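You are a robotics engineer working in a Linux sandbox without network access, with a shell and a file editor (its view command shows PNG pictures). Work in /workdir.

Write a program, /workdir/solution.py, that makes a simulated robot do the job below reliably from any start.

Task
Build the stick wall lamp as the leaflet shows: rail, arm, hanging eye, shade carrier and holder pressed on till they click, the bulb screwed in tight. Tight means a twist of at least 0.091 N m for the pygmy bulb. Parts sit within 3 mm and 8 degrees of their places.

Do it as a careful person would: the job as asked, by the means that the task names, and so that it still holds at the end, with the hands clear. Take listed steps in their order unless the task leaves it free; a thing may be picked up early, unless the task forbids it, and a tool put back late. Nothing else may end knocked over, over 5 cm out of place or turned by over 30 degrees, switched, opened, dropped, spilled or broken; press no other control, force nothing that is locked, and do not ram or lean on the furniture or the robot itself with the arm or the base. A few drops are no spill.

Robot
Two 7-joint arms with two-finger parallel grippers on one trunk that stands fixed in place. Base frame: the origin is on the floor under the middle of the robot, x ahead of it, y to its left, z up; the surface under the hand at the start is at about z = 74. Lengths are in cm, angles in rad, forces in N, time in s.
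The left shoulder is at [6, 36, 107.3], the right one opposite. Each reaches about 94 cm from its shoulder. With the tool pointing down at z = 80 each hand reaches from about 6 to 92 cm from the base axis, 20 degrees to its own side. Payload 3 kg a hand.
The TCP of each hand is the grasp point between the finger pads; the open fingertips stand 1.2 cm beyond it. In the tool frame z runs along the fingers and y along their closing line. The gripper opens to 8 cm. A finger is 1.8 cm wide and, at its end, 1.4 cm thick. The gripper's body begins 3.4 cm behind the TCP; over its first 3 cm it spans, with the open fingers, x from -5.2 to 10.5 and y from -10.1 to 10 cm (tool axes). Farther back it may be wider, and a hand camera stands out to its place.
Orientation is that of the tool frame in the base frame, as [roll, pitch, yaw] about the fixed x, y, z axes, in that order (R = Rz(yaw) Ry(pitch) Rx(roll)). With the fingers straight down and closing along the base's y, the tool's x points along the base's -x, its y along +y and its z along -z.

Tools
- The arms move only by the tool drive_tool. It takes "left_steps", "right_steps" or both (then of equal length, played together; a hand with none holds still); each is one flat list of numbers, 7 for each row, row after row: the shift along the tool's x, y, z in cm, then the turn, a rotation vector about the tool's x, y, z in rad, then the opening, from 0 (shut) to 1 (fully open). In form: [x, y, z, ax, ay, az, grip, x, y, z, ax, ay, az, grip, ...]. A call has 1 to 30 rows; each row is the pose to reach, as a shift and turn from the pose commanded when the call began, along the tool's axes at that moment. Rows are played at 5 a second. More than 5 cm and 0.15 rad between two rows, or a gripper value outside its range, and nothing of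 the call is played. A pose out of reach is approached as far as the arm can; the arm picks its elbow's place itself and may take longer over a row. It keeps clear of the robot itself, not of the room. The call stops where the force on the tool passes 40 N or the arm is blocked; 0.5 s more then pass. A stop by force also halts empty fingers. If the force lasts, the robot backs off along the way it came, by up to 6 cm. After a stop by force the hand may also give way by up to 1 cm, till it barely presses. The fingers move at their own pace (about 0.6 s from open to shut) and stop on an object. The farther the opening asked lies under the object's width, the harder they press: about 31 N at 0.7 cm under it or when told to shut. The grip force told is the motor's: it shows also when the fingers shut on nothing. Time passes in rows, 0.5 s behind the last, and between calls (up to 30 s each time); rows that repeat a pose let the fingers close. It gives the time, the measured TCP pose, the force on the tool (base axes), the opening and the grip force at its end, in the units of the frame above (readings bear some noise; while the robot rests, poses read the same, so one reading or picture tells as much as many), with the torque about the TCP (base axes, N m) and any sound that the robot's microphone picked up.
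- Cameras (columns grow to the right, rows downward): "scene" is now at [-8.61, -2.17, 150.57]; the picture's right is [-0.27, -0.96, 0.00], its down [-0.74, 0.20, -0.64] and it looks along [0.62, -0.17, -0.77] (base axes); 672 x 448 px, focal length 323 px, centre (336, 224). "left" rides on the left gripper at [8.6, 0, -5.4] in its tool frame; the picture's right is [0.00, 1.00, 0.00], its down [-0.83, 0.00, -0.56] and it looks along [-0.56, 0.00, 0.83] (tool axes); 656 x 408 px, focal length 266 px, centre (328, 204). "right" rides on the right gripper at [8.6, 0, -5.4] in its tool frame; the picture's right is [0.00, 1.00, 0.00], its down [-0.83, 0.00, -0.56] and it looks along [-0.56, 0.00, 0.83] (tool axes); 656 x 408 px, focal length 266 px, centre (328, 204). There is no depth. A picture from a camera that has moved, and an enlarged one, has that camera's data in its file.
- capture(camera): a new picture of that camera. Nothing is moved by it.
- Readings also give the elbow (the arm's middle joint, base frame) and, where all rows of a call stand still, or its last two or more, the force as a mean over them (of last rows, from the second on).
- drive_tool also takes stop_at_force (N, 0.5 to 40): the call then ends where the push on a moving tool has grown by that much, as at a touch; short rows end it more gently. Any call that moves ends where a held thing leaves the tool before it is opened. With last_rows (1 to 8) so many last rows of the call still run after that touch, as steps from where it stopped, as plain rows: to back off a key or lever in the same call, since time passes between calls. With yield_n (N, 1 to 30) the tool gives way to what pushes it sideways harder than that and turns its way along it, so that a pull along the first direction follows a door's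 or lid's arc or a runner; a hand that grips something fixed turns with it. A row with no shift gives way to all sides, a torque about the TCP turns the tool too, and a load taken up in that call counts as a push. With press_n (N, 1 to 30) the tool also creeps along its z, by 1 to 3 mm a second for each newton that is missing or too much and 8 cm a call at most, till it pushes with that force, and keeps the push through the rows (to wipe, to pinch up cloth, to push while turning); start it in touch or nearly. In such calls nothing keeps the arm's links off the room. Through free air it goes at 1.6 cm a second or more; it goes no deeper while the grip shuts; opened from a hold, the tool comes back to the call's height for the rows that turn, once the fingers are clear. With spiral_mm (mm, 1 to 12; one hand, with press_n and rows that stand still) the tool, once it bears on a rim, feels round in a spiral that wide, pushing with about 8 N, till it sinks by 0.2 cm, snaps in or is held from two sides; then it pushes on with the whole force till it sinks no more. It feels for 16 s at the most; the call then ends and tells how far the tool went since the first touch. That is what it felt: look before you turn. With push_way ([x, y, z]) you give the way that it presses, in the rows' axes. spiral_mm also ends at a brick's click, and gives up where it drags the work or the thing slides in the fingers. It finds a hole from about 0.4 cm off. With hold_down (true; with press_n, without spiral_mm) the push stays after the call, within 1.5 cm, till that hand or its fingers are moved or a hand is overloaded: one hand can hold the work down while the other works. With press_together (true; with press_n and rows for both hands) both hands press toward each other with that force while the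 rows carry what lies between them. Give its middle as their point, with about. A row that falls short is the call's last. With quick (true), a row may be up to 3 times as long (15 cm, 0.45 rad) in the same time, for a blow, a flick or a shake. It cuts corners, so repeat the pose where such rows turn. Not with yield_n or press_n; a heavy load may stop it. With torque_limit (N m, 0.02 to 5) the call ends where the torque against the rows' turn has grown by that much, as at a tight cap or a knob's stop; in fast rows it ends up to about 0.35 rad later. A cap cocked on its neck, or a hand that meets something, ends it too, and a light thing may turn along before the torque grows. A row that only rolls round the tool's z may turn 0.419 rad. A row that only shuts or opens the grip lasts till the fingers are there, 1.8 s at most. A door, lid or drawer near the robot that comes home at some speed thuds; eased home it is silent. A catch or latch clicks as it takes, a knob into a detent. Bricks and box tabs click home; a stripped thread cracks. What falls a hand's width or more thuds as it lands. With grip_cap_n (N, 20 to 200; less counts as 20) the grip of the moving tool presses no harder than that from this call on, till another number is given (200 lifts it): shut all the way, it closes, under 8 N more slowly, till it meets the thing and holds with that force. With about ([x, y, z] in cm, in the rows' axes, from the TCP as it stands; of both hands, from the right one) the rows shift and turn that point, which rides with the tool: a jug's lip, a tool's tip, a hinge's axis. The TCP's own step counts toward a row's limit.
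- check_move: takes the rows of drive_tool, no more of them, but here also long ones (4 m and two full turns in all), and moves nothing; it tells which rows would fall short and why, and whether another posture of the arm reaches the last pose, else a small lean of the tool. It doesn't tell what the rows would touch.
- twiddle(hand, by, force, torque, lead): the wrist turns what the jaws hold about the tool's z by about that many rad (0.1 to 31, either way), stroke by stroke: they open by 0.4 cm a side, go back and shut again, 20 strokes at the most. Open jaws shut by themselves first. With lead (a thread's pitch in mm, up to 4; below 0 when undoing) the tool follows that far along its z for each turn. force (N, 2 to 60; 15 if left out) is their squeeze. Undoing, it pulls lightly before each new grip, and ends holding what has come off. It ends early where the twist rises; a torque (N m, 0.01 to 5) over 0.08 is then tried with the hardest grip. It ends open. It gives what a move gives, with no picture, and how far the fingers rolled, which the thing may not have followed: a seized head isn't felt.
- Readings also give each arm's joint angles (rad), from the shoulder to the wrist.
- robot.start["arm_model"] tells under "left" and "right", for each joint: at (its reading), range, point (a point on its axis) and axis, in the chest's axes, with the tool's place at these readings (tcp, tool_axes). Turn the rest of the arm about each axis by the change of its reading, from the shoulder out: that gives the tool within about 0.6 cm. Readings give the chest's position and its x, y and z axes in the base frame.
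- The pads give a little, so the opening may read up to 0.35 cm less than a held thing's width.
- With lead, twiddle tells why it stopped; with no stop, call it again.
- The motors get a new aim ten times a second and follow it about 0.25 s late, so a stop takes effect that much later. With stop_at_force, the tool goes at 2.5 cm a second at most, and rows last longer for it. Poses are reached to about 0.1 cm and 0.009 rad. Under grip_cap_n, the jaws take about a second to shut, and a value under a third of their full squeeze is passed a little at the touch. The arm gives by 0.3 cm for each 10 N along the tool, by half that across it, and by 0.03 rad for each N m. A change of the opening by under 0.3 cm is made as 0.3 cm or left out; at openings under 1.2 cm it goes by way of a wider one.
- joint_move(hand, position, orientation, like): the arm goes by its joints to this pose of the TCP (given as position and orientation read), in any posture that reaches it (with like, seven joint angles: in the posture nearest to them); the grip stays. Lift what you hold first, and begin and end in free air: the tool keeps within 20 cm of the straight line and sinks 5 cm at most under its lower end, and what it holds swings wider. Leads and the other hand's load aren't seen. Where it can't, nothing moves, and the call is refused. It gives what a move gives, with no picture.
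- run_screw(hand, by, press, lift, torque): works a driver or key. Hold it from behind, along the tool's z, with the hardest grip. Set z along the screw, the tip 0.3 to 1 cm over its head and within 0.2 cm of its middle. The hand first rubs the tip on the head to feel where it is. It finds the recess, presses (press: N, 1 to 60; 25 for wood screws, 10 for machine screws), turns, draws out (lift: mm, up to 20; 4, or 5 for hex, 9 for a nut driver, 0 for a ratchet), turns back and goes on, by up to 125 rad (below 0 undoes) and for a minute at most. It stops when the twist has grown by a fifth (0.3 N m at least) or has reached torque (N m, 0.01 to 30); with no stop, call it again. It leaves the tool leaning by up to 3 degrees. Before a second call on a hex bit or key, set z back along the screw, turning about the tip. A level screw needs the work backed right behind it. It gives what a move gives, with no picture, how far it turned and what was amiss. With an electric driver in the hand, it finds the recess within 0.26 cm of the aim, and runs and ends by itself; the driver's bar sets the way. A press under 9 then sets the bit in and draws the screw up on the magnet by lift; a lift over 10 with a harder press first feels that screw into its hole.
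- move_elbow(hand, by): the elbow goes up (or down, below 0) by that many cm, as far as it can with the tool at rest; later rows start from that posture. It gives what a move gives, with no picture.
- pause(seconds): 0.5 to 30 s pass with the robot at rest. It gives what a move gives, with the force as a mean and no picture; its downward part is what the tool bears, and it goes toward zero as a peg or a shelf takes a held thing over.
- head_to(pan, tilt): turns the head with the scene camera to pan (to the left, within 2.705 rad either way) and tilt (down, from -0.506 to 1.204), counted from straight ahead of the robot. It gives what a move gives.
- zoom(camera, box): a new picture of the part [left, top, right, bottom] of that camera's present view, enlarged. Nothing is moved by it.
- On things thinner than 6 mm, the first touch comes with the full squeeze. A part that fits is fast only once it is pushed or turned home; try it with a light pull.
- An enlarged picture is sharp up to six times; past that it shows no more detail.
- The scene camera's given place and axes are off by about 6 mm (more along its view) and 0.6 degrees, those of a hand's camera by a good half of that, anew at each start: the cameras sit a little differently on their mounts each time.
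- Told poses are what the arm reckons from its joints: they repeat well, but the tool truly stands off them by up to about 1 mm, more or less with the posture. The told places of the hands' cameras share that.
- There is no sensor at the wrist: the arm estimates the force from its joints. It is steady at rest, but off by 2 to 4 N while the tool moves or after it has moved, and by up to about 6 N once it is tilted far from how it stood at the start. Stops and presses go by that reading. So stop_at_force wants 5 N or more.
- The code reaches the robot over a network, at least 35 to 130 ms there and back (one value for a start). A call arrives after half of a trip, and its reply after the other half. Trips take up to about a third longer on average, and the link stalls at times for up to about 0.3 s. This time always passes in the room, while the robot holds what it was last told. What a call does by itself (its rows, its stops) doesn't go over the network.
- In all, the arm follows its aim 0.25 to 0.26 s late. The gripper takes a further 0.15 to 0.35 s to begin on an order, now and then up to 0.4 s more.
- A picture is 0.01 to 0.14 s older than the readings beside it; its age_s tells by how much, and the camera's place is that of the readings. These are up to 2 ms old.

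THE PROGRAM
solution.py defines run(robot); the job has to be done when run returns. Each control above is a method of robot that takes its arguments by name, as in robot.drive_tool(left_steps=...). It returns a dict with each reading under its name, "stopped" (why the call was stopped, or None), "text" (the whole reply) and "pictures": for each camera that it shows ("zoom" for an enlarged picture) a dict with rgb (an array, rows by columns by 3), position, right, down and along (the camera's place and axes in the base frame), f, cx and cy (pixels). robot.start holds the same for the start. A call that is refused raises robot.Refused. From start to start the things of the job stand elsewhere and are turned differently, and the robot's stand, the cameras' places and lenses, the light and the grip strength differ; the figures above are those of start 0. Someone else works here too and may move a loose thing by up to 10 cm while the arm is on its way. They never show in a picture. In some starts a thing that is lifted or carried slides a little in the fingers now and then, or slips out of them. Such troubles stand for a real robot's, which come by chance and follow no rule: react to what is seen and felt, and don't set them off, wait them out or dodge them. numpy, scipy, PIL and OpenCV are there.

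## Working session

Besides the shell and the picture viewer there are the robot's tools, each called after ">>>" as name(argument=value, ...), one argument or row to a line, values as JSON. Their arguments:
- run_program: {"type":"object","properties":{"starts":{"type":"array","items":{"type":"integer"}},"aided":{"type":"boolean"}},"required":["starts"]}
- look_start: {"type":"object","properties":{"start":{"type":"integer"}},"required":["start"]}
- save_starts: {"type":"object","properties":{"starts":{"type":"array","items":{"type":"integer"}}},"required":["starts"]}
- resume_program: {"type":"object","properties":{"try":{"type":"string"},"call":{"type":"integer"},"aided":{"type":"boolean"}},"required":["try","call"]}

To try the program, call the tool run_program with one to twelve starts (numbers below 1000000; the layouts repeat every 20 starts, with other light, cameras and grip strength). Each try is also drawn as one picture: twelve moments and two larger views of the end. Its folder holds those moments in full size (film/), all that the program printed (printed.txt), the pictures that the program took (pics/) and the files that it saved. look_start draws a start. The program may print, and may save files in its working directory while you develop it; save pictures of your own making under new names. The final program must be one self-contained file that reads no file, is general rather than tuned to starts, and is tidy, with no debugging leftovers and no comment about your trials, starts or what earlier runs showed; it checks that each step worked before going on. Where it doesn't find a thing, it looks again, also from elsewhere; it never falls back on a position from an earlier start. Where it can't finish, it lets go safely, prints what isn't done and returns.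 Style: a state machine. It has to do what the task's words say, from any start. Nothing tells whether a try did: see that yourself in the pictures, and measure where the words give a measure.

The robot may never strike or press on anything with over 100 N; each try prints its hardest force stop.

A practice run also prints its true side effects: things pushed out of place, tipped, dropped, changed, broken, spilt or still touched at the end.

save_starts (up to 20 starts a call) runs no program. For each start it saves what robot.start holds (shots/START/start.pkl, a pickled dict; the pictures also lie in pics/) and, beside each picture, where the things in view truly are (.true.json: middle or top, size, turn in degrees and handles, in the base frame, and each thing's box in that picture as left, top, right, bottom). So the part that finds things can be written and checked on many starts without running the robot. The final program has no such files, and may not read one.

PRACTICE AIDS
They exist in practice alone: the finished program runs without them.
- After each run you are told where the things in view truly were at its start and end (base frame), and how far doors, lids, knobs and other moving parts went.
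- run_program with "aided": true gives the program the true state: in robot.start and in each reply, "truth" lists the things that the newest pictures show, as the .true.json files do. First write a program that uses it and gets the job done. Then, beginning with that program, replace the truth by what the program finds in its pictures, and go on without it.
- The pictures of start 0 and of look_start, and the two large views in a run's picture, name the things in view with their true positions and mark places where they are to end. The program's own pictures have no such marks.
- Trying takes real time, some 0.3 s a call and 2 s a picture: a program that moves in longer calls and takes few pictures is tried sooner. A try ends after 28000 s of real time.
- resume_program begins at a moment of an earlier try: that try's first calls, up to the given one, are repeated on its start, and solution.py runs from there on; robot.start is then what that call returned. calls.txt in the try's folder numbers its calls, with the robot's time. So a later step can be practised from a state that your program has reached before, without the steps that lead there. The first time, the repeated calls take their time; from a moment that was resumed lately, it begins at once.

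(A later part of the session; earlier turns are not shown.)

View /workdir/start0/pics/000_scene.png

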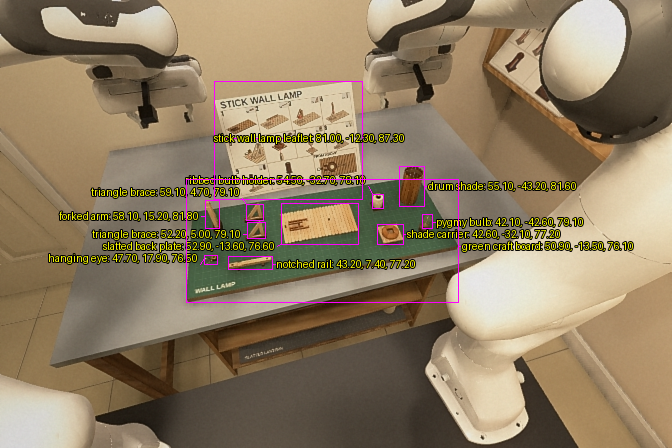

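```bash
cd /workdir && ls runs | tail -20 && cat dev/t21.py dev/t19.py dev/fl.py && nproc && free -g
```

```text
026_start5
026_start6
027_start1
027_start10
027_start11
027_start12
027_start13
027_start2
027_start3
027_start4
027_start6
027_start7
027_start8
027_start9
028_start21
028_start22
028_start23
028_start24
028_start25
028_start26
exec(open('/workdir/dev/fl.py').read())
import os
class L:
    def __init__(s,st): s.readings=st
def world(s,B,step,fallen=None):
    st=pickle.load(open('/workdir/shots/%d/start.pkl'%(s%20),'rb')); sc=Scene(); l=L(st)
    H=[Hand(l,x,sc) for x in ('left','right')]; H[0].partner,H[1].partner=H[1],H[0]
    for h in H: h.board=B[h.side]
    sc.plate=flat(0,2)
    P=[(-20.5,-8.5),(-18.5,7.5),(-18.5,.5),(-29,6),(-30,-4.5),(19,-7.5),(19,4.5),(29.5,-7.5),(29.5,5.5)]
    its=[Item(k,flat(*p,k.stand_z),True) for (k,_),p in zip(STEPS,P)]; sc.items=list(its)
    for k in range(step): sc.remove(its[k]); sc.placed[k]=pose(STEPS[k][1])
    sc.lamp=sc.built(sc.placed)
    it=its[step]
    if fallen is not None:
        sc.remove(it); it=Item(it.kind,fallen,False); sc.items.append(it)
    return sc,H,it
def desc(h): return '%s c%.1f lean %.2f sw %.2f'%(h.hand.side,h.cost,np.arccos(min(1,-h.tool[2,2])),h.hand.swing(h.tool))
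if __name__=='__main__' and sys.argv[1]=='nom':
  for s in map(int,sys.argv[2:]):
    st=pickle.load(open('/workdir/shots/%d/start.pkl'%(s%20),'rb')); b=find_board(st['pictures']['scene'])
    for step in range(9):
        sc,H,it=world(s,dict(left=b,right=b),step); t0=time.time()
        G=fitting_grasps(it); p=picks(H,it,G); q=seats(H,it,G); D=direct_plans(p,q)
        print(s,it.kind.name,len(p),len(q),len(D),D and (desc(D[0].pick),desc(D[0].seat)),'%.1fs'%(time.time()-t0))
exec(open('/workdir/dev/fl.py').read())
X,Y,Z=np.eye(3)
RAIL.rests=[Z,-Z,Y,-Y]; BRACE.rests=[Y,-Y,Z,-X,(0.81,0,-0.59)]; ARM.rests=[X,Y,Z,-Z]; EYE.rests=[Z,-Z,Y,-Y,-X]
CARRIER.rests=[Z,-Z,(0.54,0,0.84),X]; HOLDER.rests=[Z,-Z,X,X+Y]; BULB.rests=[Z,(0.99,0,0.156)]; SHADE.rests=[Z,X]
rng=np.random.default_rng(0)
for s in sys.argv[2:]:
    run='/workdir/runs/028_start'+s
    M,now,B=meta(run); ims=[]
    for c,t,p in M:
        kind=[k for n,k in _KINDS.items() if t['name'].endswith(n)][0]
        if sys.argv[1]!='all' and sys.argv[1] not in kind.name: continue
        V=views_of(run+'/d%03d_near.pkl'%c)
        spot=np.r_[p[:2]+rng.uniform(-1.5,1.5,2),0.6*(abs(p[0])<10.6 and abs(p[1]-2)<5.5)]
        t0=time.time()
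        fit=find_fallen(V,kind,spot,max(3,.7*kind.shape.radius),[])
        mid=apply(fit.pose,kind.shape.middle); yaw=np.degrees(yaw_of(B['left']@fit.pose))
        others=[f for f in DBG if np.linalg.norm(apply(f.pose,kind.shape.middle)-mid)>.4]
        print(s,'%-14s'%kind.name,'err',(mid-p).round(2),'tilt %3.0f/%3d yaw %4.0f/%4d'%(np.degrees(np.arccos(fit.pose[2,2])),t['tilt'],yaw,t['yaw']),'sup %.2f/%.0f'%(fit.support,fit.seen),'next %.2f'%max([f.support for f in others],default=0),'%.0fs'%(time.time()-t0))
        ims+=[cv2.resize(overlay(v,[fit]),None,fx=0.4,fy=0.4,interpolation=cv2.INTER_AREA) for v in V[0:3:2]]
    put(ims,'a%s.png'%s,6)
exec(open('/workdir/dev/tl.py').read())
_d=open('/workdir/dev/dbg.py').read()
import pickle
Progress=type('Progress',(),{}); exec(_d[_d.index('_KINDS ='):_d.index('_TRUE =')])
def log(*a): print(*a)
def views_of(f):
    return [View(d,d['C'],[Body(Shape(*s),p) for s,p in d['bl']]) for d in pickle.load(open(f,'rb'))]
def meta(run):
    _U.seen={}
    return _U(open(glob.glob(run+'/meta.pkl')[0],'rb')).load()
2
               total        used        free      shared  buff/cache   available
Mem:               3           0           3           0           0           3
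Swap:              0           0           0
```

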